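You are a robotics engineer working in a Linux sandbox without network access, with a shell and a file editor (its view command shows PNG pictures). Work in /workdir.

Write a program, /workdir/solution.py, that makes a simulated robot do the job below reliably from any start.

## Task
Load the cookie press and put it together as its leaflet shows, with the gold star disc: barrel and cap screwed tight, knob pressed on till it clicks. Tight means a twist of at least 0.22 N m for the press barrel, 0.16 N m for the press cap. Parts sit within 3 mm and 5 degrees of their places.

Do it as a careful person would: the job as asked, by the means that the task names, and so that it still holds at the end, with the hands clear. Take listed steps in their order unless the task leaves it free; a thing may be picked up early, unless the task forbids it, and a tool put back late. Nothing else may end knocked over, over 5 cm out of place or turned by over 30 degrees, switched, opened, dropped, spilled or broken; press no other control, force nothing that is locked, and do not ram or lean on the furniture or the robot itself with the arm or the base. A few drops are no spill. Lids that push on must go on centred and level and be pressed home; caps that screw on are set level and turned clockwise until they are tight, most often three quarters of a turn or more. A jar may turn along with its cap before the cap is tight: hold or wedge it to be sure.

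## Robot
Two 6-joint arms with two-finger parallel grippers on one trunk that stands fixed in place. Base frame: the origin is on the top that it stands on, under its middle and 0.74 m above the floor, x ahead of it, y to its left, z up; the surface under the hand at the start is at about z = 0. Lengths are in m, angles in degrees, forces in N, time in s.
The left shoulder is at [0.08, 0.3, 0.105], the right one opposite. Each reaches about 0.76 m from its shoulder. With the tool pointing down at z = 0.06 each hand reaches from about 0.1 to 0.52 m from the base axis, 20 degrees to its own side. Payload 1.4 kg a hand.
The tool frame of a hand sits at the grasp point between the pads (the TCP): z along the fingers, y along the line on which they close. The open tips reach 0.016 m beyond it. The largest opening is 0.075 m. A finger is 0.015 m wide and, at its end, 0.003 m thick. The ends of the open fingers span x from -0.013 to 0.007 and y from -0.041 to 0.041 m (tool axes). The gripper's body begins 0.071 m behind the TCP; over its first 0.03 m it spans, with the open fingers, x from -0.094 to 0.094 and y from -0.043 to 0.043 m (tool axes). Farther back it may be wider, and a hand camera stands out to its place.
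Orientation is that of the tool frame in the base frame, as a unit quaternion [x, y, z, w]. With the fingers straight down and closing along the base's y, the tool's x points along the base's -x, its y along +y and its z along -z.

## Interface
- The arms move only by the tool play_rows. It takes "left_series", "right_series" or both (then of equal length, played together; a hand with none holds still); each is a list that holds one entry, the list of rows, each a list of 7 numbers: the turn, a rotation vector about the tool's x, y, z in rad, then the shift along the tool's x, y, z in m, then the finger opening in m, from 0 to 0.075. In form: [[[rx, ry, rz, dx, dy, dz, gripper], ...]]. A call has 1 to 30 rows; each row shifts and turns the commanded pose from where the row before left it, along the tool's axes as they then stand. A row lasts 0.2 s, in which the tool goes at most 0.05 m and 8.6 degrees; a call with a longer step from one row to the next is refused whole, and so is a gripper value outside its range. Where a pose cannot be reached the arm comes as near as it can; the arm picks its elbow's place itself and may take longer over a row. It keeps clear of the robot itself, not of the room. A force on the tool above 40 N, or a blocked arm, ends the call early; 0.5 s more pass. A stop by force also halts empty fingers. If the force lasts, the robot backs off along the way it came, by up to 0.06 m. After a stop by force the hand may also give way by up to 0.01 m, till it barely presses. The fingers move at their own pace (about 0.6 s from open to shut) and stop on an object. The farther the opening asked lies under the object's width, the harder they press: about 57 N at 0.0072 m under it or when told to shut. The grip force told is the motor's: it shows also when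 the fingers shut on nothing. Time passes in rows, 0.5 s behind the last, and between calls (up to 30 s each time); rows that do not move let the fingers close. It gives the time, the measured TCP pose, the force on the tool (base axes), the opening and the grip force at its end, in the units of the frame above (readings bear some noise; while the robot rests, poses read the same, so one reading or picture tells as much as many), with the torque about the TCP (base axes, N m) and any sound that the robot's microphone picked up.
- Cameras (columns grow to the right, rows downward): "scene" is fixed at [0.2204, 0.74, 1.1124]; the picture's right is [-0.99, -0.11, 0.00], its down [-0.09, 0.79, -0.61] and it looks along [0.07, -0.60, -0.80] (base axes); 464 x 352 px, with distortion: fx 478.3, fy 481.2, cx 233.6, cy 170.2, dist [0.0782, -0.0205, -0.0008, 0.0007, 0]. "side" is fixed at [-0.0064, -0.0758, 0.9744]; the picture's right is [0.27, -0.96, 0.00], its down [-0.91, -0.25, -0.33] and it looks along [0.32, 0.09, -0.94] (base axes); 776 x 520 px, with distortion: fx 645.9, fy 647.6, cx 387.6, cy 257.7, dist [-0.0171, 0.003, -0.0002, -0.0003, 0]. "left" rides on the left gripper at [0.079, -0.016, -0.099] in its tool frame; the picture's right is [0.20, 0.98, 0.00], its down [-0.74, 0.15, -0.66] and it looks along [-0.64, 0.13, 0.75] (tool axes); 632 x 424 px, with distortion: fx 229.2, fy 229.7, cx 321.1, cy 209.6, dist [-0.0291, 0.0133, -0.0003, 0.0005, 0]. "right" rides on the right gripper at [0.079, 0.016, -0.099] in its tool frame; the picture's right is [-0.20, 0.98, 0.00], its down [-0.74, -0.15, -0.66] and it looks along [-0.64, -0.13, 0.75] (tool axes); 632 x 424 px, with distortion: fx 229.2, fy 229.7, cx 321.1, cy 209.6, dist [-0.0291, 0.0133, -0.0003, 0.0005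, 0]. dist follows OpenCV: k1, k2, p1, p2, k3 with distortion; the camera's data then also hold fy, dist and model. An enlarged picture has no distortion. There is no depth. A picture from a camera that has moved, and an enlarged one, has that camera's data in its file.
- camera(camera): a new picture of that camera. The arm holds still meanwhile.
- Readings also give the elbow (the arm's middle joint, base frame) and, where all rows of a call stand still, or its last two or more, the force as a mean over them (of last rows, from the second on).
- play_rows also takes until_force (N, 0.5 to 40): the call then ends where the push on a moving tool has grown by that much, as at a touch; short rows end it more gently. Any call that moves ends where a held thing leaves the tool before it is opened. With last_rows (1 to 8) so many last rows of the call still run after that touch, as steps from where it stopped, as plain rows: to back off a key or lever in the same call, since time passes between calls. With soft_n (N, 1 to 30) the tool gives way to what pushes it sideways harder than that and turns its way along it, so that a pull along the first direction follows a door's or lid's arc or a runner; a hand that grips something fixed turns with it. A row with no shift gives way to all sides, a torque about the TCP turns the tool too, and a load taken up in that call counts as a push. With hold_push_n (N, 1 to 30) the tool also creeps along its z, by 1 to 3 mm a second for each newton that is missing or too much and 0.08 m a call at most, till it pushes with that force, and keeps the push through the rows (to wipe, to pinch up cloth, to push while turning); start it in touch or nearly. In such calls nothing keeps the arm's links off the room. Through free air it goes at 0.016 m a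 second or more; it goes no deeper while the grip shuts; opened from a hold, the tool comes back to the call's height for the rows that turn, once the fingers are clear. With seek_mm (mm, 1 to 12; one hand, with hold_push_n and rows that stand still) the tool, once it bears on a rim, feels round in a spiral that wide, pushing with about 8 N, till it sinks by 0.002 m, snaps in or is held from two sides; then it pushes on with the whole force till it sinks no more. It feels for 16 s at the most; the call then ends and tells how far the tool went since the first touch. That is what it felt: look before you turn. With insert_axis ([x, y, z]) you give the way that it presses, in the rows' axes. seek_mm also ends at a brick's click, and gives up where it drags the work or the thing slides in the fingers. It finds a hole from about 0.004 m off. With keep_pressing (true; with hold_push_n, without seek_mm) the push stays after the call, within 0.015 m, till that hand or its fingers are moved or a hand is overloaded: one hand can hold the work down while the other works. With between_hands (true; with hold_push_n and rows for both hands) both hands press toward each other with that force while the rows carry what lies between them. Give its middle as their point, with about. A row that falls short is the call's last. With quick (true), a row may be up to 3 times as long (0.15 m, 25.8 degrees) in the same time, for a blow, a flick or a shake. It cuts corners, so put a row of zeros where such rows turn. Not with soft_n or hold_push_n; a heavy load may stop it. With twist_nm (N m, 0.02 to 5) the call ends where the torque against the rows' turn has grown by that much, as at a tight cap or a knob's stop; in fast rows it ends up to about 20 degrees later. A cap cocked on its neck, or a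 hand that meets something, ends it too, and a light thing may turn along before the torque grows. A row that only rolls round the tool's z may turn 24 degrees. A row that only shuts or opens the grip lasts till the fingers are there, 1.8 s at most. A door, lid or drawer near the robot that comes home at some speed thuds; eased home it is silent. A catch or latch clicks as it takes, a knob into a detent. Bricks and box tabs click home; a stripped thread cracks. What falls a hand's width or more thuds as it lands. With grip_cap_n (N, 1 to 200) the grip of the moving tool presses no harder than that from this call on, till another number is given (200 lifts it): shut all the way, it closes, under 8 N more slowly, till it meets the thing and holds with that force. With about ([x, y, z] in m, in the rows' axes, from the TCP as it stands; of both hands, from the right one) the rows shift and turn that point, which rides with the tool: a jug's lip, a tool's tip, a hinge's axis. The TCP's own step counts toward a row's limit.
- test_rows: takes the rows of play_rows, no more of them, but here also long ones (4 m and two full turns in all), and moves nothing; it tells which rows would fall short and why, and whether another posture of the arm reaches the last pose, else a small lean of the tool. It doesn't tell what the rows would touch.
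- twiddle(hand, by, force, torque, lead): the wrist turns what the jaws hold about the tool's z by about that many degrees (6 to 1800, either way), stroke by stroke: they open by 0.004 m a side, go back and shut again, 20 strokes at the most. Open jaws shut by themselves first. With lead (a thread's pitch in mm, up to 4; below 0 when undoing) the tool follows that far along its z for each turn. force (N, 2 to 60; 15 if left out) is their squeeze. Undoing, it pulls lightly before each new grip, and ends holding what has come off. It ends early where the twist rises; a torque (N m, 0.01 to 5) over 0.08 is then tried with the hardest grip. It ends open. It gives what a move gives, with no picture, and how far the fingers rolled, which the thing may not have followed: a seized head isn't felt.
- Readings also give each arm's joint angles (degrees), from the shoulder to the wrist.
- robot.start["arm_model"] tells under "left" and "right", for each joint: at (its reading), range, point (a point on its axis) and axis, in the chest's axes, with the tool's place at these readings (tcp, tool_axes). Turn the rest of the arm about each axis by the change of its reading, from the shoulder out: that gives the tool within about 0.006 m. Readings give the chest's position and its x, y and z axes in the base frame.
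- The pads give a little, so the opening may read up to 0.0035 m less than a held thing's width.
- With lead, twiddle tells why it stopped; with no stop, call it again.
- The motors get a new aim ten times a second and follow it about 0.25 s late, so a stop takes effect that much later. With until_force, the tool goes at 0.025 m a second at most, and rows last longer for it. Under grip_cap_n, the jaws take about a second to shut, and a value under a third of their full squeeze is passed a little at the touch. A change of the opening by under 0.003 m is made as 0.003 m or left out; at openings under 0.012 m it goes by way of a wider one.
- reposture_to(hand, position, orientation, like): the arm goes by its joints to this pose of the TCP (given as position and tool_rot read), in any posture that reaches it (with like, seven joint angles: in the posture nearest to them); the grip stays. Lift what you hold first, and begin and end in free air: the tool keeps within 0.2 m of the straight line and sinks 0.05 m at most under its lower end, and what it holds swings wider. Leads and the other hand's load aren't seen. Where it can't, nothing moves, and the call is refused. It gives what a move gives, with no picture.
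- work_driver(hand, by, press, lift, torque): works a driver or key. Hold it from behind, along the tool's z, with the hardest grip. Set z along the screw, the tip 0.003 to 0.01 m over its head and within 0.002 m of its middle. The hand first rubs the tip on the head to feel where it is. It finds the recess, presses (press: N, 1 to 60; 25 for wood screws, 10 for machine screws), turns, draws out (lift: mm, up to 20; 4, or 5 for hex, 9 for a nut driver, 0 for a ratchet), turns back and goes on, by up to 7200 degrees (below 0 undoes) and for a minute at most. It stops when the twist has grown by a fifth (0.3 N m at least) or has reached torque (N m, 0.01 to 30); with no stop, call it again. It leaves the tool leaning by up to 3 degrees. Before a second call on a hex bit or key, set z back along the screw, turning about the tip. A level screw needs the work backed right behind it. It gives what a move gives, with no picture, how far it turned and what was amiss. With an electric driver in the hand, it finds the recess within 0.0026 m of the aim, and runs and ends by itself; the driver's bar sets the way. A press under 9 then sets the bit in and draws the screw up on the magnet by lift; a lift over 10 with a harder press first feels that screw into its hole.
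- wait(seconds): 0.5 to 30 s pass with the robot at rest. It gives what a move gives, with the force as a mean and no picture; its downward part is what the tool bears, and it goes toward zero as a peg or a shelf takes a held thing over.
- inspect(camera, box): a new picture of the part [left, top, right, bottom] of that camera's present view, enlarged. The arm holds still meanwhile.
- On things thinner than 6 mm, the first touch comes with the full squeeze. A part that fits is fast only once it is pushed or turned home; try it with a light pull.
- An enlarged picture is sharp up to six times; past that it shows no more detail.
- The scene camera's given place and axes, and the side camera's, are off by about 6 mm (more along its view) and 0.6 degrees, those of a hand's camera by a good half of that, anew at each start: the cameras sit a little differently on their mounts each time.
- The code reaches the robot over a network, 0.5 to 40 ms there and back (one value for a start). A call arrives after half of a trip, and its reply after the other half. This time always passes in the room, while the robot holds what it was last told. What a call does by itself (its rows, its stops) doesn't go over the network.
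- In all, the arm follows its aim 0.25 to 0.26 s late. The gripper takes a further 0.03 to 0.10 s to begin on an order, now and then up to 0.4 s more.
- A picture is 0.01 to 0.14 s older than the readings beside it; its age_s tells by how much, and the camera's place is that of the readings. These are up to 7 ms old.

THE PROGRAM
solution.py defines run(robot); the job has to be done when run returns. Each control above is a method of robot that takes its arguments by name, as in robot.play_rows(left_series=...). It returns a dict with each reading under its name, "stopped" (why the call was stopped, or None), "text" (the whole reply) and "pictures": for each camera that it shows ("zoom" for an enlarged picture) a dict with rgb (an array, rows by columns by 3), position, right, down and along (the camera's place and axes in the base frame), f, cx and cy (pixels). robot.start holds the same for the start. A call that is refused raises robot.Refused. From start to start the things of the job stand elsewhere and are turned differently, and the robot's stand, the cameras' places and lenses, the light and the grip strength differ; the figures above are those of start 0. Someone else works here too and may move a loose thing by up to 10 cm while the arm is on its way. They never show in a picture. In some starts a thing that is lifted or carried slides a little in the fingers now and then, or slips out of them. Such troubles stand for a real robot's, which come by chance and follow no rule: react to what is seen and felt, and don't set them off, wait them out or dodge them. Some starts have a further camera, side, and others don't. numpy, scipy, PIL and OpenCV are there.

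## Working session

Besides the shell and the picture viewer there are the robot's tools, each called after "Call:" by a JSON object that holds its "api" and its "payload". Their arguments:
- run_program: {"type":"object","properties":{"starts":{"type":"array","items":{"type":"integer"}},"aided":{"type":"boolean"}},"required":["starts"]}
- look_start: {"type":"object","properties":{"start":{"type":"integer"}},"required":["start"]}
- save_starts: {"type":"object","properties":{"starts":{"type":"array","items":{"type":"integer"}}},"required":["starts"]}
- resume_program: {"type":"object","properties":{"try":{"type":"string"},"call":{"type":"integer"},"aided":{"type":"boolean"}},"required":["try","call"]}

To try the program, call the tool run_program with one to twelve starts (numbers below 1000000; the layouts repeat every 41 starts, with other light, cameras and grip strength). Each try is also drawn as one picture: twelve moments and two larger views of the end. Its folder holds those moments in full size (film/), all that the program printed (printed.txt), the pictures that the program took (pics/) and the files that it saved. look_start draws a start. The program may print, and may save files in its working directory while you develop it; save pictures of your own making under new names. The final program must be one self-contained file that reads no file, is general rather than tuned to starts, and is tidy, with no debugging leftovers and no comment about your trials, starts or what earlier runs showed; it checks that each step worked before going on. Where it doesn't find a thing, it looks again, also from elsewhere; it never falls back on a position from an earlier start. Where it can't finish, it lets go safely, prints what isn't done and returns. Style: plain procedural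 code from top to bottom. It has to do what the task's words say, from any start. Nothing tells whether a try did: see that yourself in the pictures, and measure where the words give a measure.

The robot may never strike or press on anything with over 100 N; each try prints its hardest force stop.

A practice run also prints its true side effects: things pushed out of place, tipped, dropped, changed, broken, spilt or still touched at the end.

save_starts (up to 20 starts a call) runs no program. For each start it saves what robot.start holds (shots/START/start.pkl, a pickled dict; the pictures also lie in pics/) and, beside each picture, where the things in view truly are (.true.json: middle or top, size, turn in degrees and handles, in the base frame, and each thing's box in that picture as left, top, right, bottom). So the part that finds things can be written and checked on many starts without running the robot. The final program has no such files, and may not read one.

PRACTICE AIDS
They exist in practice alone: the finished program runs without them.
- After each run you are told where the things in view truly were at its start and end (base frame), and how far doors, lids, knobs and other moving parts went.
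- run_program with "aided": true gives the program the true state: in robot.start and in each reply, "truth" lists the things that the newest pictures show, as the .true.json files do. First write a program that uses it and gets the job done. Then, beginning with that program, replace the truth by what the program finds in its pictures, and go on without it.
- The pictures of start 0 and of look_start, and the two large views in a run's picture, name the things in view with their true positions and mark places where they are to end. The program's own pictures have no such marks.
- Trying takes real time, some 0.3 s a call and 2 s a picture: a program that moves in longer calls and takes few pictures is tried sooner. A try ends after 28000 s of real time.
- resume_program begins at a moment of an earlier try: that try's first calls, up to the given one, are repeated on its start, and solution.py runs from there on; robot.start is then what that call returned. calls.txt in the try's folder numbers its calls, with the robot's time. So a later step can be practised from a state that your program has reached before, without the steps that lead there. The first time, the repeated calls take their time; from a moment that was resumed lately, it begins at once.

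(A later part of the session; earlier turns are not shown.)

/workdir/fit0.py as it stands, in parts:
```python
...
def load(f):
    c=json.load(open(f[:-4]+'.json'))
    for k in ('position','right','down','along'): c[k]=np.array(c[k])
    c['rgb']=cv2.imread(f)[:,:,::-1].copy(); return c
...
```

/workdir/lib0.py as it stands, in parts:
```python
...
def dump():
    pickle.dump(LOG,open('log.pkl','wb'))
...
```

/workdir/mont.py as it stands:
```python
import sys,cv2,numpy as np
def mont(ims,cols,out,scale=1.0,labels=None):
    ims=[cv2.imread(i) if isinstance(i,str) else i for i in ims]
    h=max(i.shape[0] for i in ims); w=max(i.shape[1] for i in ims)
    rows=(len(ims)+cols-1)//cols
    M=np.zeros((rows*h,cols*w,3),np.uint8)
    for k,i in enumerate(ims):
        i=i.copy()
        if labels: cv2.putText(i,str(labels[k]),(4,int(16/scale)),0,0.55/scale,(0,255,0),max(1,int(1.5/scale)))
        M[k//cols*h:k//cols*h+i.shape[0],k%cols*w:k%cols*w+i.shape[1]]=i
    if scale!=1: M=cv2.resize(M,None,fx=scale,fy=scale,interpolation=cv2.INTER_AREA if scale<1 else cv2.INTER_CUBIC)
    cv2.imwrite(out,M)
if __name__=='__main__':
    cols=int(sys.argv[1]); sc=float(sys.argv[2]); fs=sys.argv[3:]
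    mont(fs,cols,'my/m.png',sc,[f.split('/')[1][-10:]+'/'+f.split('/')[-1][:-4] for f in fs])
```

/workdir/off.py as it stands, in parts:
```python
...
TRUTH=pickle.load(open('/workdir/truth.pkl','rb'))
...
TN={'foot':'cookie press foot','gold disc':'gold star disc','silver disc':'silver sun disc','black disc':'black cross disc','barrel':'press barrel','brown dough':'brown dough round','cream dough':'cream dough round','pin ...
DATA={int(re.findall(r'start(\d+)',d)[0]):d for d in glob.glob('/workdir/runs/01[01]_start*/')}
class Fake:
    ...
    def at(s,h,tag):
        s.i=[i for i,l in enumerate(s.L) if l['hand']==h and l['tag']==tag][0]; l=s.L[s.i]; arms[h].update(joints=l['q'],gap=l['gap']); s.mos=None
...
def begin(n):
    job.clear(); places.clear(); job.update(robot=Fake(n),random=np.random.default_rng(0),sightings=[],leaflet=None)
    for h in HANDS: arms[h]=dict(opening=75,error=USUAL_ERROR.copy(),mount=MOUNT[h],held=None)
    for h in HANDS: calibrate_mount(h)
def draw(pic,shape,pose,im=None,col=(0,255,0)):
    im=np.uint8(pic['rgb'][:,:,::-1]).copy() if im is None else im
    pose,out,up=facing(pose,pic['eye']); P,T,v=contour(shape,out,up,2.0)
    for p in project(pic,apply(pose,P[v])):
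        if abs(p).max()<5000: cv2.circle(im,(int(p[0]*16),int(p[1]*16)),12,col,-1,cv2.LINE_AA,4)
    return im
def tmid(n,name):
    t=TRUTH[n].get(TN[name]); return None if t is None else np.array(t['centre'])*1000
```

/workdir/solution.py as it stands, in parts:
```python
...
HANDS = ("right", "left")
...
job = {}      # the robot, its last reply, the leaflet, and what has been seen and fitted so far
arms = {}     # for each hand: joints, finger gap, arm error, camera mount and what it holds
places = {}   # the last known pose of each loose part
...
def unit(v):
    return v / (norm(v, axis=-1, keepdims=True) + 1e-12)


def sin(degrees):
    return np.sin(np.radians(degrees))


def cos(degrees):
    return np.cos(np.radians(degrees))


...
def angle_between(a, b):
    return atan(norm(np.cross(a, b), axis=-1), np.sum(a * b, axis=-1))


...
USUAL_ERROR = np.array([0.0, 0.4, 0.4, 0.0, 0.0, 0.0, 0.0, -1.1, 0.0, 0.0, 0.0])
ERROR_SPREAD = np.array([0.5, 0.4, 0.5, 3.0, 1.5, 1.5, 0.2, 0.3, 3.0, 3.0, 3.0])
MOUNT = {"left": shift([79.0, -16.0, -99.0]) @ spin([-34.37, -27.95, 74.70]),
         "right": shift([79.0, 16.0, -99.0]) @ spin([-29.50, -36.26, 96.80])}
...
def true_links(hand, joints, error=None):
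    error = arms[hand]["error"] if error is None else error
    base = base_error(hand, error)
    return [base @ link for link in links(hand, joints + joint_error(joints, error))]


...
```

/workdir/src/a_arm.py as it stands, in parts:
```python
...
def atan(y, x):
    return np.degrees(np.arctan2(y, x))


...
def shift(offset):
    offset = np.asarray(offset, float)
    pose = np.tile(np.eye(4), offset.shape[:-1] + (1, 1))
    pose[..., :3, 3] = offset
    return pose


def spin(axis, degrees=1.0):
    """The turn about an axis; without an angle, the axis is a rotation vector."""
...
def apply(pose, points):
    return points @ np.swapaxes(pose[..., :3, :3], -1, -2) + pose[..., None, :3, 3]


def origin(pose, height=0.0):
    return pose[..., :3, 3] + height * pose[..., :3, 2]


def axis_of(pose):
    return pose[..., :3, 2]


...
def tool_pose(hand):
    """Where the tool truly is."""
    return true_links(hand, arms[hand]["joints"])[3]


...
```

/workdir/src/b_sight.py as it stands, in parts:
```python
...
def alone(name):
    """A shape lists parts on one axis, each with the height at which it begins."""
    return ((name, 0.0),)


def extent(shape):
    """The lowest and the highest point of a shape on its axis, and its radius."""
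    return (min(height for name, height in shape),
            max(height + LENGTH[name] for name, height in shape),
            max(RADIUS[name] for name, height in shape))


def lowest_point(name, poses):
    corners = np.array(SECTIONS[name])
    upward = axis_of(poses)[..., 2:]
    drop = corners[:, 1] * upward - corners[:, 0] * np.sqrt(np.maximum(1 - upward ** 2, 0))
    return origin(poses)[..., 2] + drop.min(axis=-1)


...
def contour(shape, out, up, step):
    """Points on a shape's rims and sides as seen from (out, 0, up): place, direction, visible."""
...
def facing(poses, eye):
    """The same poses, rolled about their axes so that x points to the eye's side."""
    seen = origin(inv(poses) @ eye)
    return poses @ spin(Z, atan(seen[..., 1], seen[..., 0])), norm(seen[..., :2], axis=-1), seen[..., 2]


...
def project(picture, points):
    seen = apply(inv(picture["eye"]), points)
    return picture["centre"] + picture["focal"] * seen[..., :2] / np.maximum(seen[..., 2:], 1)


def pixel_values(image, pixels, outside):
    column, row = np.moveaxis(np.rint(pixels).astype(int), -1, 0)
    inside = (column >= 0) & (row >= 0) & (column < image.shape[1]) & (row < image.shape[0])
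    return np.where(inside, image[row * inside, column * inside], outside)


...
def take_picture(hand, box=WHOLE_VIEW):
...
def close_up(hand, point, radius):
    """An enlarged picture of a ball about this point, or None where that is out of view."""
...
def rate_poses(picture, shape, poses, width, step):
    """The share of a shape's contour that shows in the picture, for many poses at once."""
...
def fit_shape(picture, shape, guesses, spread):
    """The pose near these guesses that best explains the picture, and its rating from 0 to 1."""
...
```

View /workdir/my/m.png

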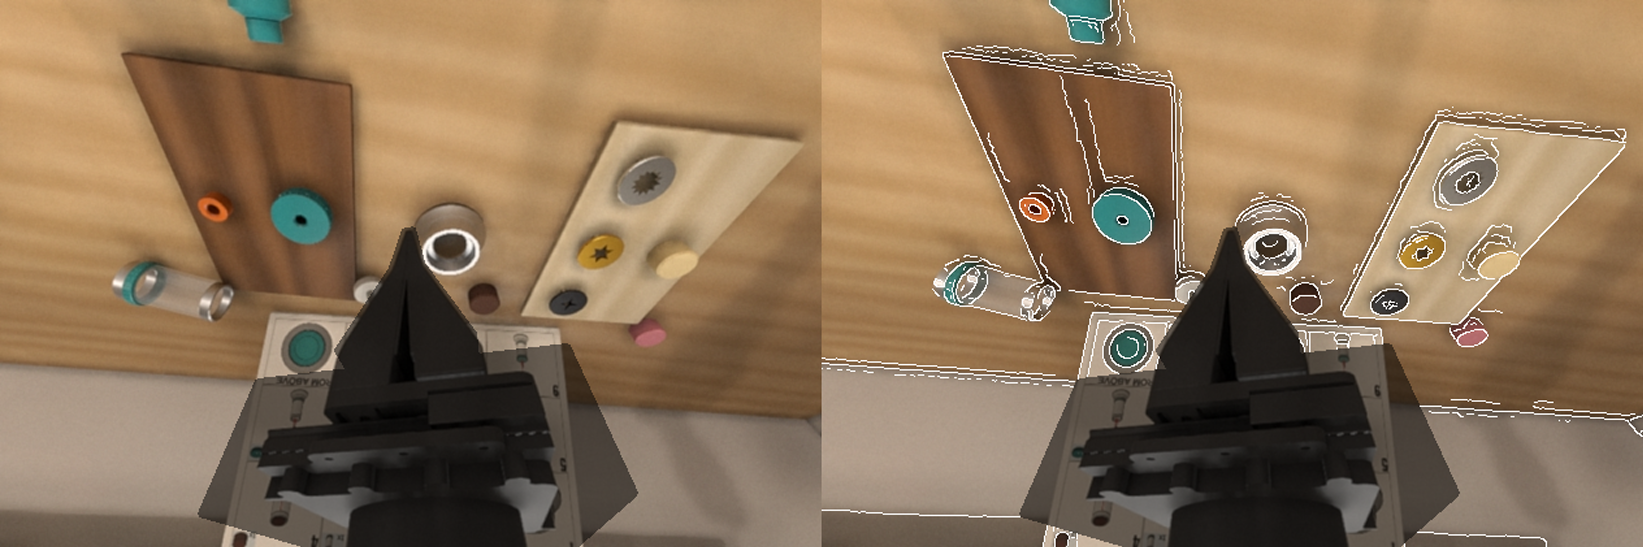

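```bash
cd /workdir && sed -i 's/contour(shape,out,up,2.0)/contour(shape,float(out),float(up),2.0)/' off.py
(python3 t3.py a 0 1 3 5 7 9 > my/o1 2>&1 & python3 t3.py b 13 16 19 23 25 30 > my/o2 2>&1; wait); cat my/o1 my/o2; python3 -c "
import cv2,numpy as np
a=np.vstack([cv2.imread('my/ma.png'),cv2.imread('my/mb.png')]); cv2.imwrite('my/m.png',cv2.resize(a,None,fx=.8,fy=.8,interpolation=cv2.INTER_AREA)); print(a.shape)"
```

```text
0 silver disc 0.84 [ 0.66 -2.39 -1.41] 5.6 5 245
0 barrel 0.71 [ 3.82 -0.8  -2.19] 0.3 6 323
0 plunger 0.8 [ 4.24 -1.57 -4.25] 0.4 6 286
1 barrel 0.56 [-1.6   2.58 -0.09] -0.2 1 322
3 plunger 0.88 [ 2.98 -1.53 -3.14] 0.3 4 277
5 plunger 0.75 [ 4.68  1.68 -3.11] -0.4 3 360
5 cap 0.59 [0.47 0.63 0.91] 1.5 6 248
5 knob 0.71 [-3.32  0.65 -5.88] 0.3 3 316
7 silver disc 0.83 [ 1.98  0.4  -1.93] 7.8 2 245
7 plunger 0.87 [-2.52  2.41 -4.28] -0.6 2 293
9 plunger 0.86 [ 3.66 -0.54 -3.9 ] 0.2 4 254
13 plunger 0.84 [ 1.79  2.16 -3.64] 0.4 7 235
13 knob 0.79 [ 1.58 -1.41 -1.15] 4.0 4 272
16 silver disc 0.87 [ 0.81 -0.13 -2.43] 4.9 2 253
16 brown dough 0.78 [ 2.42 -0.89 -3.83] 0.5 5 289
16 cream dough 0.56 [-0.62 -1.63 -0.17] 0.5 5 254
16 plunger 0.84 [ 1.88 -1.68 -3.5 ] -0.8 7 252
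19 plunger 0.82 [ 4.59 -2.4  -5.23] 0.5 5 314
23 gold disc 0.87 [ 2.63  1.44 -2.9 ] 1.8 4 285
23 barrel no view
23 brown dough 0.75 [ 1.79 -2.95 -3.99] 1.2 1 442
23 plunger 0.81 [ 2.28 -2.89 -4.77] 0.1 4 350
25 silver disc 0.79 [ 3.41 -2.1  -3.49] 2.2 3 308
25 black disc 0.74 [ 5.76  1.43 -0.04] 1.1 4 416
25 cream dough 0.66 [ 4.78  1.47 -0.44] 0.8 4 334
25 plunger 0.71 [ 4.11  0.61 -5.41] 0.2 5 307
25 knob 0.81 [ 3.09  2.05 -3.09] 0.7 3 317
30 barrel 0.38 [-1.08  1.47  3.18] 1.5 2 293
30 pink dough 0.55 [-0.75 -0.44 -0.22] 0.3 4 285
30 knob 0.82 [-1.24 -2.5  -4.09] 1.1 6 275
(1500, 1800, 3)
```

View /workdir/my/m.png

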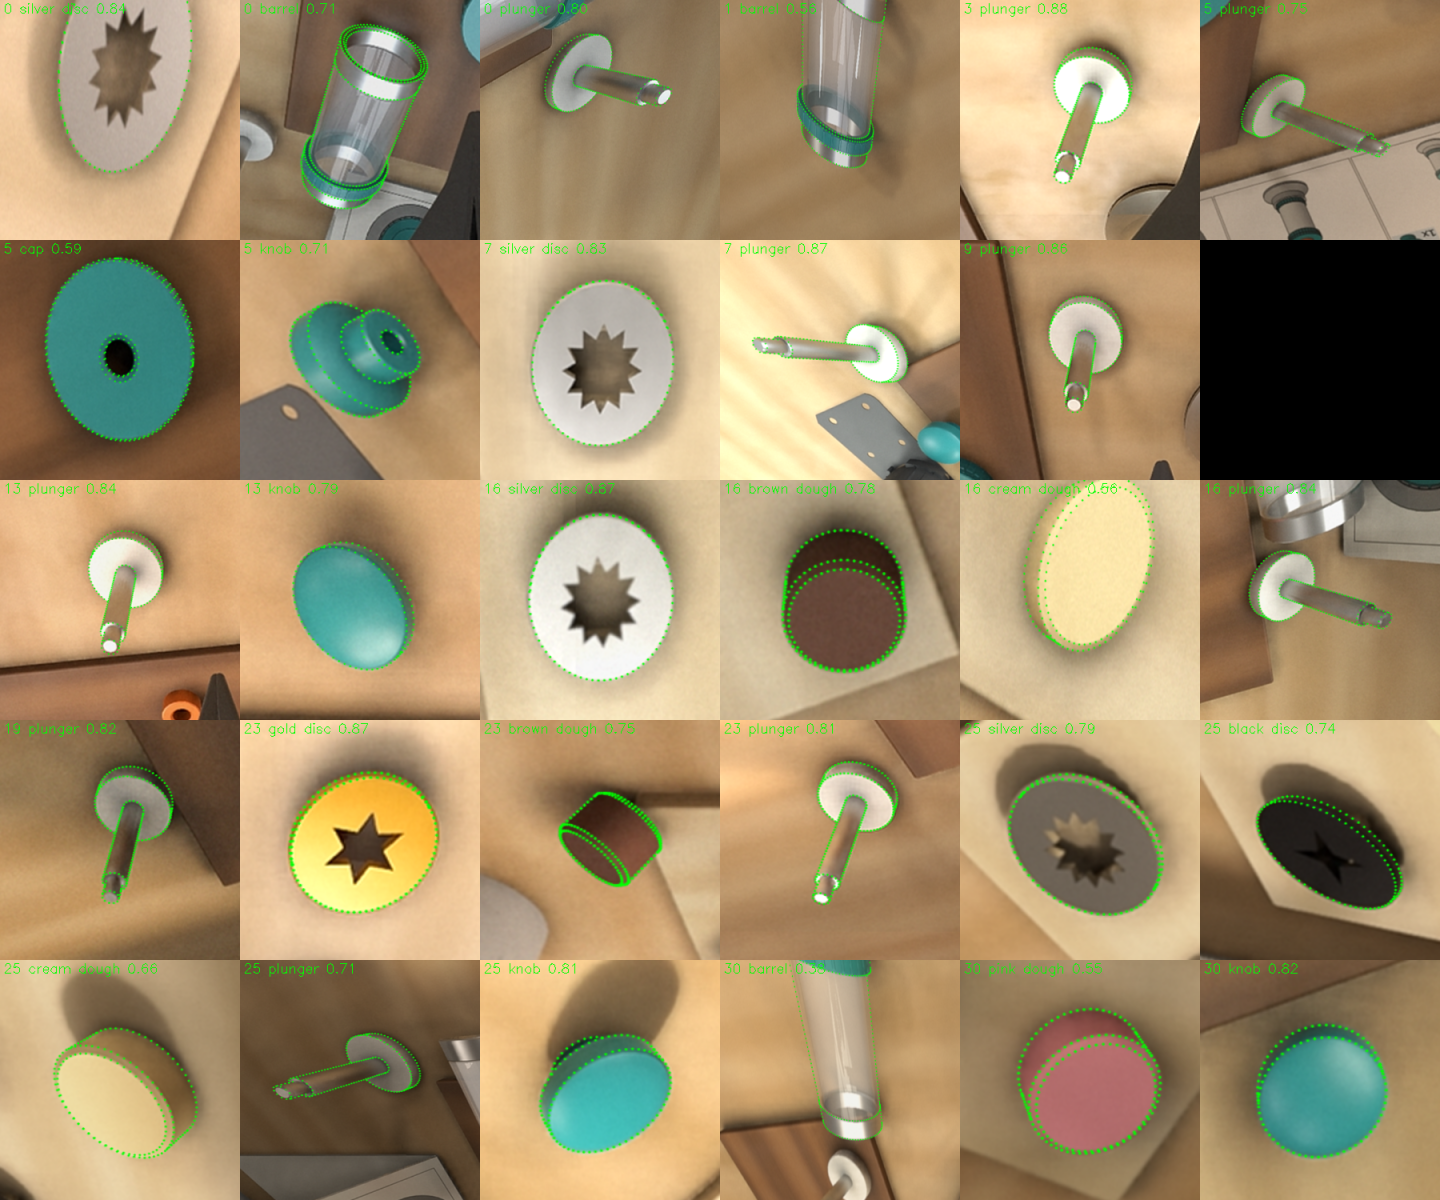

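```bash
cd /workdir && cat > t4.py <<'E'
exec(open('/workdir/off.py').read())
CAL={**pickle.load(open('my/cal_a.pk','rb')),**pickle.load(open('my/cal_b.pk','rb'))}
POSE={**pickle.load(open('my/pose_a.pk','rb')),**pickle.load(open('my/pose_b.pk','rb'))}
RING={'foot':(35,14),'gold disc':(18,4),'silver disc':(18,4),'black disc':(18,4),'barrel':(26.5,17),'brown dough':(10,24),'cream dough':(10,24),'pink dough':(10,24),'plunger':(14,10),'cap':(18,16),'collar':(10,14),'knob':(10,24)}
def feat(rgb):
    l=np.log(rgb+4); return np.stack([l[...,0]-l[...,1],l[...,2]-l[...,1],l[...,1]],-1)
S={}
for n in sorted(DATA):
    begin(n); R=job['robot']; ws=[]
    for h in HANDS:
        arms[h].update(CAL[n][h])
        for k in range(5):
            R.at(h,('wide',k)); w=take_picture(h); F=feat(cv2.GaussianBlur(w['rgb'],(0,0),.8))
            G=np.array([(x,y,0) for x in range(60,560,8) for y in range(-560,500,8)]); u=project(w,G); ok=(pixel_values(w['open'],u,0)>0)&(apply(inv(w['eye']),G)[:,2]>50)
            u=np.rint(u[ok]).astype(int); wood=np.median(F[u[:,1],u[:,0]],0); ws.append(wood)
            def add(name,P):
                u=project(w,P); ok=(pixel_values(w['open'],u,0)>0)&(apply(inv(w['eye']),P)[:,2]>50)
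                if ok.all() and norm(P[0]-origin(w['eye']))<480: u=np.rint(u).astype(int); S.setdefault(name,[]).append(np.median(F[u[:,1],u[:,0]],0)-wood)
            for name,(r,z) in RING.items():
                if (n,name) not in POSE: continue
                p=facing(POSE[n,name][0],w['eye'])[0]; a=np.linspace(-60,60,9) if name in('barrel','foot') else np.arange(9)*40.
                add(name,apply(p,np.c_[r*cos(a),r*sin(a),z+0*a]))
            for b in ('dough board','press parts board'):
                c=np.array(TRUTH[n][b]['centre'])*1000; c[2]=10
                for d in ((100,60),(-100,60),(100,-70),(-100,-70)): add(b,c+[*d,0]+np.random.randn(9,3)*[4,4,0])
            t=TRUTH[n]['cookie press leaflet']
            for y in (-150,-50,50,150): add('leaf',np.array(t['centre'])*1000*[1,1,0]+[-96.5+30,y,57]+np.random.randn(15,3)*[0,20,0])
    ws=np.array(ws); print(n,ws[:5].mean(0),ws[:5].std(0),ws[5:].mean(0),ws[5:].std(0))
for k,v in S.items():
    v=np.array(v); print(k.ljust(18),len(v),np.median(v,0),v.std(0),np.percentile(v,2,0),np.percentile(v,98,0))
pickle.dump(S,open('my/col.pk','wb'))
E
python3 t4.py
```

```text
0 [ 0.14 -0.25  5.06] [0.   0.01 0.06] [ 0.26 -0.33  4.96] [0.   0.01 0.09]
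1 [ 0.21 -0.31  4.72] [0.01 0.   0.05] [ 0.25 -0.32  4.71] [0.01 0.01 0.08]
3 [ 0.19 -0.32  4.98] [0.   0.01 0.04] [ 0.17 -0.28  5.12] [0.01 0.03 0.09]
5 [ 0.24 -0.35  4.82] [0.01 0.01 0.04] [ 0.24 -0.35  4.74] [0.01 0.01 0.04]
7 [ 0.17 -0.29  5.13] [0.01 0.01 0.08] [ 0.21 -0.32  4.95] [0.01 0.03 0.07]
9 [ 0.23 -0.33  4.94] [0.   0.01 0.05] [ 0.2  -0.32  4.83] [0.01 0.01 0.02]
13 [ 0.24 -0.32  5.11] [0.01 0.01 0.04] [ 0.2  -0.29  5.26] [0.01 0.01 0.03]
16 [ 0.18 -0.31  4.93] [0.01 0.02 0.05] [ 0.2  -0.31  4.91] [0.01 0.02 0.04]
19 [ 0.23 -0.36  4.46] [0.01 0.01 0.09] [ 0.14 -0.3   4.56] [0.   0.01 0.06]
23 [ 0.23 -0.3   4.99] [0.04 0.06 0.06] [ 0.25 -0.35  4.68] [0.01 0.02 0.1 ]
25 [ 0.23 -0.36  4.75] [0.   0.   0.06] [ 0.26 -0.38  4.56] [0.01 0.01 0.05]
30 [ 0.17 -0.32  4.91] [0.01 0.01 0.06] [ 0.23 -0.37  4.77] [0.01 0.02 0.04]
foot               44 [-0.09  0.16 -0.09] [0.04 0.06 0.15] [-0.14  0.   -0.39] [-0.01  0.23  0.26]
gold disc          47 [ 0.07 -0.71  0.1 ] [0.13 0.39 0.34] [-0.24 -0.89 -0.38] [0.12 0.29 0.76]
silver disc        45 [-0.16  0.24  0.16] [0.02 0.03 0.27] [-0.22  0.19 -0.19] [-0.13  0.32  0.83]
black disc         48 [-0.14  0.26 -0.91] [0.03 0.06 0.38] [-0.18  0.11 -1.51] [-0.08  0.34 -0.18]
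barrel             41 [-0.74  0.26 -0.13] [0.17 0.02 0.13] [-0.98  0.23 -0.35] [-0.33  0.31  0.18]
cream dough        61 [-0.11  0.02  0.43] [0.04 0.03 0.14] [-0.21 -0.02  0.27] [-0.06  0.13  0.81]
cap                53 [-0.91  0.29  0.14] [0.21 0.03 0.13] [-1.22  0.25 -0.03] [-0.47  0.33  0.47]
collar             54 [ 0.35 -0.27 -0.07] [0.09 0.15 0.15] [ 0.12 -0.48 -0.4 ] [0.45 0.04 0.28]
knob               41 [-0.93  0.29  0.08] [0.13 0.04 0.19] [-1.16  0.14 -0.4 ] [-0.7   0.33  0.44]
dough board        201 [-0.09  0.11  0.25] [0.08 0.05 0.35] [-0.16  0.03 -1.  ] [0.2  0.25 0.67]
press parts board  194 [ 0.11 -0.01 -0.36] [0.1  0.09 0.21] [-0.16 -0.17 -0.69] [0.2  0.26 0.24]
pink dough         54 [ 0.24  0.35 -0.02] [0.03 0.03 0.11] [ 0.17  0.27 -0.22] [0.27 0.39 0.18]
plunger            47 [-0.16  0.24  0.34] [0.01 0.02 0.18] [-0.18  0.21 -0.13] [-0.14  0.27  0.59]
leaf               106 [-0.16  0.21  0.08] [0.29 0.04 0.38] [-0.91  0.09 -0.67] [-0.07  0.27  0.44]
brown dough        47 [ 0.17  0.09 -0.68] [0.03 0.02 0.14] [ 0.12  0.04 -0.93] [ 0.22  0.14 -0.39]
```

```bash
cd /workdir
cat > src/d_plan.py <<'E'


# ---------------------------------------------------------------- keeping clear

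# Balls that enclose a link, with some room to spare: x, y, z and radius in the link's frame.
UPPER_BALLS = np.array([(0, 0, z, 45) for z in (0, 70, 140, 205, 264)])
FORE_BALLS = np.array([(-45, 0, 50, 50), (-35, 0, 120, 42), (-18, 0, 190, 42), (0, 0, 252, 50)])
WRIST_BALLS = np.array([(0, 0, 74, 48), (-45, 0, 74, 42), (-80, 0, 74, 42)])
PALM_BALLS = np.array([(-44, 0, -135, 42), (-44, 0, -100, 42), (20, 0, -112, 22), (48, 0, -112, 22)]
                      + [(x, y, -74, 24) for x in (-80, -44, -8) for y in (-30, 0, 30)])
FINGER_BALLS = np.array([(5, 1.5, 13.5, 2.5), (-5, 1.5, 13.5, 2.5), (4, 2.5, 4, 4), (-12, 2.5, 2, 4),
                         (2, 4, -10, 6.5), (-14, 4, -12, 6.5), (-27, 4, -12, 6.5), (-2, 10, -28, 11),
                         (-22, 10, -30, 11), (-41, 10, -30, 11), (-5, 14, -48, 15), (-33, 14, -50, 15),
                         (-60, 14, -48, 15), (-84, 14, -58, 15)])
STAND_BALLS = np.array([(60, y, z, 52) for y in (-300, 300) for z in (20, 70)]
                       + [(-50, 0, z, 55) for z in range(40, 500, 80)])
BOARD_TOP = 10.0
WALL = 690.0
LEAFLET_WIDTH, LEAFLET_LENGTH, LEAFLET_LEAN = 420.0, 300.0, 28.0


def arm_balls(hand, joints, gap):
    """Centres and radii of the balls about an arm, from the shoulder out to what it holds."""
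    upper, fore, wrist, tool = true_links(hand, joints)
    fingers = FINGER_BALLS + [0, gap / 2, 0, 0]
    on_tool = [PALM_BALLS, [(*origin(MOUNT[hand]), 36)], fingers, fingers * [1, -1, 1, 1]]
    if arms[hand]["held"]:
        name, grasp = arms[hand]["held"]
        heights = np.linspace(8, LENGTH[name] - 8, int(LENGTH[name] / 25) + 1)
        on_tool.append([(*origin(grasp, height), RADIUS[name] + 2) for height in heights])
    groups = ((upper, UPPER_BALLS), (fore, FORE_BALLS), (wrist, WRIST_BALLS), (tool, np.vstack(on_tool)))
    return (np.concatenate([apply(link, balls[:, :3]) for link, balls in groups], axis=-2),
            np.concatenate([balls[:, 3] for link, balls in groups]))


@lru_cache(maxsize=None)
def distances_around(name):
    """The distance from a part, holes left out, as a map over height and radius in mm."""
    inside = np.zeros((330, 140), np.uint8)
    cv2.fillPoly(inside, [np.int32(16 * (np.array(SECTIONS[name])[:, :2] + [0, 110]))], 1, shift=4)
    inside = np.maximum.accumulate(inside[:, ::-1], axis=1)[:, ::-1]
    return cv2.distanceTransform(np.uint8(inside == 0), cv2.DIST_L2, 5)


def ball_gaps(centres, radii, others, other_radii):
    apart = norm(centres[..., None, :] - others[..., None, :, :], axis=-1)
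    return (apart - other_radii).min(axis=-1) - radii


def clearance(hand, joints, gap, floor=BOARD_TOP):
    """The least distance from this arm to anything else, for one posture or many."""
    centres, radii = arm_balls(hand, joints, gap)
    gaps = np.minimum(centres[..., 2] - floor, WALL - centres[..., 0])
    for name, pose in places.items():
        local = apply(inv(pose), centres)
        row = np.clip(local[..., 2] + 110.5, 0, 329).astype(int)
        column = np.clip(np.hypot(local[..., 0], local[..., 1]) + 0.5, 0, 139).astype(int)
        gaps = np.minimum(gaps, distances_around(name)[row, column])
    if job["leaflet"] is not None:
        behind, across, up = np.moveaxis(apply(inv(job["leaflet"]), centres), -1, 0)
        outside = np.stack([-behind, abs(across) - LEAFLET_WIDTH / 2, up - LEAFLET_LENGTH])
        gaps = np.minimum(gaps, norm(np.maximum(outside, 0), axis=0) + np.minimum(outside.max(axis=0), 0) - 5)
    gaps = gaps - radii
    other = HANDS[1 - HANDS.index(hand)]
    others = np.vstack([STAND_BALLS, np.column_stack(arm_balls(other, arms[other]["joints"], 75))])
    others = others[others[:, 3] > 20]
    outer = (np.arange(len(radii)) >= len(UPPER_BALLS)) & (radii > 12)
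    beyond_wrist = np.arange(len(radii)) >= len(UPPER_BALLS) + len(FORE_BALLS)
    return np.minimum.reduce([
        gaps.min(axis=-1),
        ball_gaps(centres[..., outer, :], radii[outer], others[:, :3], others[:, 3]).min(axis=-1),
        ball_gaps(centres[..., beyond_wrist, :], radii[beyond_wrist], centres[..., :4, :], radii[:4]).min(axis=-1)])
E
cat > t5.py <<'E'
exec(open('/workdir/off.py').read())
begin(0); rs=np.random.default_rng(1); MIR=np.array([-1,1,1,1,-1,-1])
for h in HANDS: arms[h].update(mount=MOUNT[h],gap=0)
arms['left']['joints']=np.array([-20,-5,92,83,0,0.])*MIR
Q=rs.uniform([-60,-25,60,55,-45,-112],[75,25,125,85,45,112],(30000,6)).round()
C,r=arm_balls('right',Q,0); ok=((C[...,0]+r-(400+.53*C[...,2])).max(1)<-20)&((C[:,12:,2]-r[12:]).min(1)>165); Q=Q[ok]; Q=Q[clearance('right',Q,0)>25][:2500]; print(len(Q))
G=np.array([(x,y,25) for x in range(100,561,20) for y in range(-540,541,20)],float); G=G[(np.hypot(G[:,0]-60,abs(G[:,1])-300)>85)&~((G[:,0]>500)&(abs(G[:,1])<150))]
mir=np.array([np.flatnonzero((G==g*[1,-1,1]).all(1))[0] for g in G])
job['robot'].at('right',('wide',0)); w=take_picture('right'); D=np.array([(0,0,0),(55,0,0),(-55,0,0),(0,55,0),(0,-55,0),(38,38,0),(-38,38,0),(38,-38,0),(-38,-38,0),(0,0,55)]); V=[]
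for q in Q:
    w['eye']=true_links('right',q)[3]@MOUNT['right']; e=origin(w['eye']); P=G[:,None]+D
    v=(pixel_values(w['open'],project(w,P),0)>0).all(1)&(norm(G-e,axis=1)<450)&(angle_between(e-G,Z)<55)
    B=np.vstack([STAND_BALLS[:2,:3],arm_balls('right',q,0)[0][:5]]); d=unit(G-e); t=np.clip(d@(B-e).T,0,norm(G-e,axis=1)[:,None]); v&=(norm(e+d[:,None]*t[...,None]-B,axis=2)>70).all(1); V.append(v)
V=np.array(V,float); V2=V+V[:,mir]; wt=np.where(G[:,1]<400,1,.1)
def val(c): return ((c>0)*1+(c>1)*.35+(c>2)*.1)@wt
for K in (5,6,7):
    S=list(rs.integers(len(Q),size=K))
    for it in range(6):
        for k in range(K):
            c=V2[S[:k]+S[k+1:]].sum(0); S[k]=int(np.argmax(val(c+V2)))
    c=V2[S].sum(0); print(K,(c>0).mean(),(c>1).mean(),Q[S].astype(int).tolist(),[int(origin(true_links('right',q)[3]@MOUNT['right'])[2]) for q in Q[S]])
    if K==6:
        for x in range(560,99,-40): print(''.join((str(int(c[(G[:,0]==x)&(G[:,1]==y)][0])) if ((G[:,0]==x)&(G[:,1]==y)).any() else ' ') for y in range(540,-541,-20)))
E
python3 t5.py
```

```text
2500
5 0.9991941982272361 0.8751007252215954 [[61, -9, 112, 83, 44, -79], [-6, 0, 96, 63, -22, 107], [35, -20, 116, 79, 45, -96], [20, 9, 79, 81, -36, 85], [-55, -16, 104, 72, -31, 101]] [333, 334, 353, 380, 374]
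6 1.0 0.9629331184528606 [[35, -20, 116, 79, 45, -96], [52, 11, 69, 81, -10, 69], [61, -9, 112, 83, 44, -79], [45, 6, 92, 56, -35, 100], [41, -17, 106, 79, -11, 42], [7, -7, 110, 83, 40, -99]] [353, 341, 333, 351, 284, 325]
11111222222223333321               12333332222222211111
11222222222333333332               23333333322222222211
1222222222333332233333332222222333333322333332222222221
2222222233333333333344412222222144433333333333322222222
2222222322123222323434323334333234343232223212232222222
2222212222233343233333222334332223333323433322222122222
2222222322333444433333323232323233333344443332232222222
2223233333333354445333333344433333335444533333333323222
2333322333433344345533343444443433355434433343332233332
2223333223343344344444466554556644444434433433223333222
2222233333222333333334444456544444333333332223333322222
222222233       33222333322222333322233       332222222
7 1.0 0.9887187751813054 [[61, -9, 112, 83, 44, -79], [-32, -15, 115, 64, -40, 83], [35, -20, 116, 79, 45, -96], [-21, -23, 118, 84, -26, 97], [24, -18, 99, 84, -1, 22], [20, 9, 79, 81, -36, 85], [-15, -5, 99, 82, 23, -100]] [333, 333, 353, 306, 290, 380, 324]
```

```bash
cd /workdir && cat > src/c_find.py <<'E'


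# ---------------------------------------------------------------- finding things

# A paint is log(red / green), log(blue / green) and log(green), each beyond that of the table's
# wood, followed by how much each may vary.
TEAL = (-0.8, 0.28, 0.05, 0.3, 0.1, 0.5)
PAPER = (-0.16, 0.22, 0.2, 0.04, 0.06, 0.5)
# For each part: its paint, the height and radius of the painted piece, and the tilts it may rest at.
LOOKS = {
    "cap": (TEAL, 12, 28, (0, 0, 0, 15, 180)),
    "gold disc": ((0.05, -0.7, 0.1, 0.15, 0.25, 0.5), 3, 23, (0, 0, 0, 15)),
    "foot": ((-0.12, 0.19, 0.0, 0.06, 0.08, 0.6), 20, 40, (0,)),
    "collar": ((0.35, -0.25, -0.05, 0.12, 0.17, 0.4), 9, 13, (0, 0, 25, 90)),
    "pink dough": ((0.24, 0.33, -0.05, 0.07, 0.08, 0.4), 15, 20, (0, 0, 23, 90)),
    "brown dough": ((0.17, 0.09, -0.7, 0.06, 0.06, 0.3), 15, 20, (0, 0, 23, 90)),
    "cream dough": ((-0.09, 0.02, 0.42, 0.06, 0.05, 0.25), 22, 19, (0, 0, 23, 90)),
    "barrel": ((-0.6, 0.26, -0.1, 0.22, 0.1, 0.5), 17, 16, (92, 92, 92, 84, 99, 0, 180)),
    "knob": (TEAL, 20, 18, (0, 0, 20, 62, 94, 160, 180)),
    "plunger": ((-0.16, 0.24, 0.3, 0.04, 0.06, 0.35), 9, 20, (0, 0, 20, 20, 95, 103)),
    "black disc": ((-0.14, 0.26, -0.9, 0.06, 0.09, 0.5), 3, 23, (0,)),
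    "silver disc": ((-0.16, 0.24, 0.16, 0.04, 0.06, 0.45), 3, 23, (0,)),
}
# Heights at which parts stand upright until they are moved: on the table, on pegs, on the board.
STANDS_AT = {"foot": 0, "gold disc": 18, "silver disc": 18, "black disc": 18, "cap": 10, "collar": 10}
CELL = 3.0
TABLE = np.stack(np.meshgrid(np.arange(0, 640, CELL), np.arange(-680, 560, CELL), [20.0], indexing="ij"), -1)[:, :, 0]


def overview(hand):
    """A picture of the camera's whole view, with its colours relative to the table's wood."""
    picture = take_picture(hand)
    red, green, blue = np.moveaxis(np.log(cv2.GaussianBlur(picture["rgb"], (0, 0), 0.8) + 4), -1, 0)
    colours = np.stack([red - green, blue - green, green], axis=-1)
    pixels = project(picture, TABLE[20:-25].reshape(-1, 3))
    column, row = np.rint(pixels[pixel_values(picture["open"], pixels, 0) > 0]).astype(int).T
    if len(row) > 500:
        arms[hand]["wood"].append(np.median(colours[row, column], axis=0))
    picture["colours"] = colours - np.median(arms[hand]["wood"], axis=0)
    return picture


def likeness(picture, paint):
    misses = ((picture["colours"] - paint[:3]) / paint[3:]) ** 2
    return np.float32(np.exp(-0.5 * misses.sum(axis=-1)) * picture["open"])


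def painted_spots(picture, name):
    """The places on the table where a patch of this part's paint and size shows."""
    paint, height, radius, tilts = LOOKS[name]
    pixels = np.float32(project(picture, TABLE))
    from_above = cv2.remap(likeness(picture, paint), pixels, None, cv2.INTER_LINEAR)
    patch = (cv2.GaussianBlur(from_above, (0, 0), 0.6 * radius / CELL)
             - 0.8 * cv2.GaussianBlur(from_above, (0, 0), 1.3 * radius / CELL))
    peaks = (patch == cv2.dilate(patch, np.ones((9, 9)))) & (patch > 0.02)
    peaks &= norm(TABLE - origin(picture["eye"]), axis=-1) < 520
    return TABLE[peaks][np.argsort(-patch[peaks])[:6]]


def resting_poses(picture, name, spot, count):
    """Random poses in which a part could lie with its painted piece in line with this spot."""
    paint, height, radius, tilts = LOOKS[name]
    random = job["random"]
    poses = (spin(Z, random.uniform(0, 360, count)) @ spin(Y, random.choice(tilts, count))
             @ spin(random.normal(0, 2, (count, 3))) @ shift(-height * Z))
    level = random.uniform(-3, 20 if "disc" in name else 12, count) - lowest_point(name, poses)
    ray = spot + random.normal(0, 2 + RADIUS[name] / 8, (count, 3)) * [1, 1, 0] - origin(picture["eye"])
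    return shift(origin(picture["eye"]) + ray * ((level - origin(picture["eye"])[2]) / ray[:, 2])[:, None]) @ poses


def has_paint(picture, name, pose):
    """How much of the part's painted piece shows its paint."""
    paint, height, radius, tilts = LOOKS[name]
    points, directions, visible = contour(alone(name), *map(float, facing(pose, picture["eye"])[1:]), 3)
    points = points[abs(points[:, 2] - height) < (6 if name == "barrel" else 23)] - height * Z
    points = np.vstack([share * points for share in (0.6, 0.75, 0.9)]) + height * Z
    pixels = project(picture, apply(facing(pose, picture["eye"])[0], points))
    return np.percentile(pixel_values(likeness(picture, paint), pixels, 0), 75)


def is_taken(name, pose):
    """Whether another part is known to lie there."""
    middle = origin(pose, LOOKS[name][1])
    return any(norm(origin(there, LOOKS[other][1]) - middle) < 0.7 * max(RADIUS[name], RADIUS[other]) + 8
               for other, there in places.items() if other != name)


def look_closely(hand, shape, guesses, spread):
    """Fit a shape in an enlarged picture: its pose and rating."""
    low, high, radius = extent(shape)
    guesses = guesses.reshape(-1, 4, 4)
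    middles = origin(guesses, (low + high) / 2)
    size = np.hypot(radius, (high - low) / 2) + np.median(norm(middles - middles[0], axis=1))
    picture = close_up(hand, middles[0], size + 2 * spread[0] + 4)
    return (guesses[0], 0.0) if picture is None else fit_shape(picture, shape, guesses, spread)


def detect(picture, name):
    """Look for a part anywhere in an overview; its pose, or None."""
    candidates = []
    for spot in painted_spots(picture, name):
        poses = resting_poses(picture, name, spot, 2000 if LENGTH[name] > 50 else 600)
        ratings = rate_poses(picture, alone(name), poses, 1.5, round(RADIUS[name] / 4))
        best = np.argsort(-ratings)[:30]
        if ratings[best[0]] > 0.5 and not is_taken(name, poses[best[0]]):
            candidates.append((ratings[best[0]], poses[best]))
    found, best = None, 0.0
    for _, guesses in sorted(candidates, key=lambda candidate: -candidate[0])[:3]:
        pose, rating = look_closely(picture["hand"], alone(name), guesses, (3, 6))
        paint = has_paint(picture, name, pose)
        DEBUG.append((name,_,rating,paint,pose,lowest_point(name, pose)))
    return found


def find_leaflet(pictures):
    """The leaflet's pose: z runs up its face from the middle of its lower edge, x into it."""
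    across = np.linspace(-1, 1, 21) * (LEAFLET_WIDTH / 2 - 12)
    on = np.array([(0, y, z) for y in across for z in (6, 30, 55)] + [(0, y, z) for y in across[[0, -1]] for z in range(10, 70, 6)])
    off = np.array([(0, y, z) for y in across for z in (-8, -20)]
                   + [(0, side * (LEAFLET_WIDTH / 2 + y), z) for side in (1, -1) for y in (8, 20) for z in range(5, 65, 6)])
    maps = [np.where(picture["open"] > 0, cv2.dilate(likeness(picture, PAPER), np.ones((3, 3))), np.nan) for picture in pictures]
    guesses = job["random"].uniform((340, -320, -8), (640, 220, 8), (4000, 3))
    for spread in (10, 5, 3, 0):
        poses = shift(guesses * [1, 1, 0]) @ spin(Z, guesses[:, 2]) @ spin(Y, LEAFLET_LEAN)
        ratings = 0
        for picture, paper in zip(pictures, maps):
            for points, sign in ((on, 1), (off, -1)):
                values = pixel_values(paper, project(picture, apply(poses, points)), np.nan)
                ratings = ratings + sign * np.nansum(values - 0.3, axis=1) / len(points)
        best = np.argsort(-ratings)[:30]
        guesses = np.repeat(guesses[best], 30, axis=0) + job["random"].normal(0, spread, (900, 3)) * [1, 1, 0.2]
    return poses[best[0]], ratings[best[0]]


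def note_sighting(hand, name, pose):
    job["sightings"].append((hand, name, arms[hand]["joints"], inv(tool_pose(hand)) @ pose))


def sighted_poses(errors):
    hands, names, joints, seen = (np.array(column) for column in zip(*job["sightings"]))
    for hand, error in zip(HANDS, errors):
        mine = hands == hand
        if mine.any():
            seen[mine] = true_links(hand, joints[mine], error)[3] @ seen[mine]
    return names, seen


def calibration_misfit(deviations):
    """How far the sightings disagree with each other and with the heights that parts stand at."""
    names, poses = sighted_poses(USUAL_ERROR + ERROR_SPREAD * deviations.reshape(2, -1))
    ranges = np.array([norm(origin(seen) - origin(MOUNT[hand])) for hand, _, _, seen in job["sightings"]])
    misfit = []
    for name in set(names):
        mine, noise = poses[names == name], (ranges[names == name, None] / 220) ** 2
        middles = origin(mine, LENGTH[name] / 2)
        misfit.append((middles - (middles / noise ** 2).sum(axis=0) / (1 / noise ** 2).sum()) / noise)
        if name in STANDS_AT:
            misfit.append((origin(mine)[:, 2:] - STANDS_AT[name]) / noise)
            misfit.append(axis_of(mine)[:, :2] * 120 / noise)
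    misfit = np.concatenate([np.ravel(piece) for piece in misfit])
    return np.r_[np.sign(misfit) * np.sqrt(4 * np.log1p(misfit ** 2 / 4)), deviations]


def calibrate_arms():
    """Fit both arms' errors to all sightings so far."""
    deviations = np.ravel([(arms[hand]["error"] - USUAL_ERROR) / ERROR_SPREAD for hand in HANDS])
    deviations = least_squares(calibration_misfit, deviations, max_nfev=25, ftol=1e-4).x
    for hand, row in zip(HANDS, deviations.reshape(2, -1)):
        arms[hand]["error"] = USUAL_ERROR + ERROR_SPREAD * row
E
sed -i "s/mount=MOUNT\[h\],held=None)/mount=MOUNT[h],held=None,wood=[])/" off.py
cat > t6.py <<'E'
exec(open('/workdir/off.py').read())
CAL={**pickle.load(open('my/cal_a.pk','rb')),**pickle.load(open('my/cal_b.pk','rb'))}
POSE={**pickle.load(open('my/pose_a.pk','rb')),**pickle.load(open('my/pose_b.pk','rb'))}
OUT=[]
for n in [int(a) for a in sys.argv[2:]]:
    begin(n); R=job['robot']; W=[]; t=time.time()
    for h in HANDS:
        arms[h].update(CAL[n][h])
        for k in range(5):
            R.at(h,('wide',k)); w=overview(h); W.append(w)
            if k in (2,4) and h=='left': continue
            for name in LOOKS:
                DEBUG=[]; detect(w,name); m=tmid(n,name)
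                vis=m is not None and norm(m-origin(w['eye']))<450 and pixel_values(cv2.erode(w['open'],np.ones((31,31)),borderValue=0),project(w,m[None]),0)[0]
                OUT.append((n,h,k,name,vis,DEBUG))
    L,s=find_leaflet(W); T=TRUTH[n]['cookie press leaflet']; print(n,origin(L)-np.array(T['centre'])*[1000,1000,0]+[96.5,0,0],round(atan(-L[0,1],L[1,1])-T['yaw']-90,1),round(s,2),round(time.time()-t),R.n,flush=True)
pickle.dump(OUT,open(f'my/det_{sys.argv[1]}.pk','wb'))
E
(python3 t6.py a 0 1 3 5 7 9 > my/o1 2>&1 & python3 t6.py b 13 16 19 23 25 30 > my/o2 2>&1; wait); cat my/o1 my/o2
cat > t7.py <<'E'
exec(open('/workdir/off.py').read())
POSE={**pickle.load(open('my/pose_a.pk','rb')),**pickle.load(open('my/pose_b.pk','rb'))}
O=pickle.load(open('my/det_a.pk','rb'))+pickle.load(open('my/det_b.pk','rb'))
for name in LOOKS:
    T=[];F=[];miss=0;nv=0;W=[]
    for n,h,k,nm,vis,D in O:
        if nm!=name or tmid(n,name) is None: continue
        hit=False
        for _,r0,r,p,pose,low in D:
            m=origin(pose,LENGTH[name]/2); e=norm(m-tmid(n,name)); a=angle_between(axis_of(pose),axis_of(POSE[n,name][0])) if (n,name) in POSE else 0
            if 'dough' in name or 'disc' in name or name=='collar': a=min(a,180-a)
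            near=min((norm(m-tmid(n,o)),o) for o in TN if tmid(n,o) is not None)
            if e<14 and a<12: T.append((r0,r,p,low)); hit=True
            elif e<25: W.append((round(r,2),round(p,2),int(e),int(a),int(low)))
            else: F.append((round(float(r),2),round(float(p),2),int(low),near[1][:5] if near[0]<35 else '-'))
        nv+=vis; miss+=vis and not hit
    T=np.array(T); print(name,'vis',nv,'miss',miss,'true',len(T),'p5',np.percentile(T,5,0),'med',np.median(T,0))
    print('   wrongpose',len(W),[tuple(map(float,w)) for w in sorted(W)[::-1][:3]]); F=[f for f in F if f[1]>.15 and -15<f[2]<32]; print('   false',len(F),sorted(F)[::-1][:5])
E
python3 t7.py
```

```text
0 [6.95 5.16 0.  ] 0.6 4.07 22 101
1 [ 4.69 -3.78  0.  ] 0.1 4.24 22 98
3 [ 1.66 -4.97  0.  ] 1.3 1.74 25 111
5 [ 1.6  -3.73  0.  ] -0.8 4.43 25 101
7 [ 1.95 -0.95  0.  ] -1.1 4.55 20 79
9 [ 1.14 -2.58  0.  ] -1.0 3.72 22 96
13 [ 2.78 -0.91  0.  ] 0.1 3.85 22 97
16 [1.   2.77 0.  ] -1.3 2.68 22 94
19 [-2.93 -1.32  0.  ] -0.4 3.74 22 88
23 [-0.46  0.74  0.  ] -0.4 4.81 19 72
25 [4.13 1.39 0.  ] 0.2 4.14 22 95
30 [ 2.65 -1.94  0.  ] 0.1 4.3 22 91
cap vis 48 miss 0 true 64 p5 [0.62 0.64 0.43 8.87] med [ 0.8   0.73  0.8  10.16]
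   wrongpose 0 []
   false 14 [(0.63, 0.69, -10, '-'), (0.61, 0.55, -14, '-'), (0.61, 0.46, -8, '-'), (0.6, 0.7, -13, '-'), (0.6, 0.69, -13, '-')]
gold disc vis 39 miss 5 true 42 p5 [ 0.67  0.75  0.07 13.08] med [ 0.84  0.83  0.75 17.16]
   wrongpose 1 [(0.0, 0.8100000023841858, 14.0, 5.0, 2.0)]
   false 0 []
foot vis 40 miss 33 true 11 p5 [ 0.54  0.66  0.42 -1.69] med [0.58 0.74 0.45 0.62]
   wrongpose 0 []
   false 0 []
collar vis 49 miss 3 true 57 p5 [0.6  0.65 0.17 7.26] med [0.78 0.74 0.63 9.49]
   wrongpose 2 [(0.27, 0.09000000357627869, 20.0, 32.0, -3.0), (0.24, 0.30000001192092896, 23.0, 30.0, 0.0)]
   false 3 [(0.54, 0.16, 0, '-'), (0.38, 0.35, 8, '-'), (0.27, 0.16, 0, '-')]
pink dough vis 29 miss 0 true 43 p5 [ 0.6   0.57  0.6  -2.9 ] med [ 0.73  0.7   0.87 -0.49]
   wrongpose 1 [(0.0, 0.8899999856948853, 14.0, 23.0, 7.0)]
   false 0 []
brown dough vis 30 miss 0 true 40 p5 [ 0.58  0.62  0.57 -2.97] med [ 0.75  0.78  0.82 -0.43]
   wrongpose 0 []
   false 2 [(0.54, 0.17, 4, '-'), (0.48, 0.18, 1, '-')]
cream dough vis 40 miss 10 true 39 p5 [0.67 0.58 0.67 8.  ] med [0.73 0.7  0.87 9.72]
   wrongpose 0 []
   false 0 []
barrel vis 37 miss 30 true 11 p5 [ 0.5   0.58  0.38 -2.63] med [ 0.51  0.64  0.57 -2.1 ]
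   wrongpose 0 []
   false 3 [(0.51, 0.23, -9, '-'), (0.49, 0.25, 3, '-'), (0.38, 0.19, -4, '-')]
knob vis 40 miss 6 true 37 p5 [ 0.62  0.7   0.61 -4.69] med [ 0.8   0.78  0.88 -2.56]
   wrongpose 5 [(0.86, 0.9599999785423279, 1.0, 23.0, -2.0), (0.77, 0.9599999785423279, 9.0, 157.0, -12.0), (0.56, 0.6899999976158142, 5.0, 60.0, -1.0)]
   false 56 [(0.73, 0.7, -1, '-'), (0.72, 0.78, 14, '-'), (0.72, 0.78, 0, '-'), (0.72, 0.58, 8, 'cap'), (0.72, 0.41, -12, '-')]
plunger vis 43 miss 2 true 52 p5 [ 0.55  0.71  0.7  -5.32] med [ 0.7   0.81  0.86 -3.78]
   wrongpose 0 []
   false 19 [(0.73, 0.94, 11, '-'), (0.7, 0.67, 5, '-'), (0.68, 0.25, 2, '-'), (0.61, 0.97, 7, '-'), (0.56, 0.8, -7, 'barre')]
black disc vis 21 miss 0 true 38 p5 [ 0.75  0.76  0.17 12.46] med [ 0.88  0.83  0.64 16.43]
   wrongpose 5 [(0.85, 0.9800000190734863, 17.0, 4.0, 3.0), (0.85, 0.30000001192092896, 23.0, 5.0, -1.0), (0.78, 0.1899999976158142, 24.0, 5.0, -2.0)]
   false 81 [(0.88, 0.37, 16, 'silve'), (0.87, 0.24, 16, 'silve'), (0.85, 0.26, 16, 'silve'), (0.85, 0.21, 17, 'silve'), (0.84, 0.22, 14, 'silve')]
silver disc vis 43 miss 11 true 35 p5 [ 0.69  0.69  0.44 13.03] med [ 0.83  0.77  0.88 17.11]
   wrongpose 4 [(0.82, 0.9100000262260437, 2.0, 14.0, 8.0), (0.82, 0.8600000143051147, 4.0, 18.0, 6.0), (0.72, 0.949999988079071, 9.0, 20.0, 1.0)]
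   false 85 [(0.92, 0.71, 15, 'gold '), (0.91, 0.28, 10, 'black'), (0.91, 0.17, 16, 'black'), (0.88, 0.9, 6, '-'), (0.8, 0.46, 14, 'gold ')]
```

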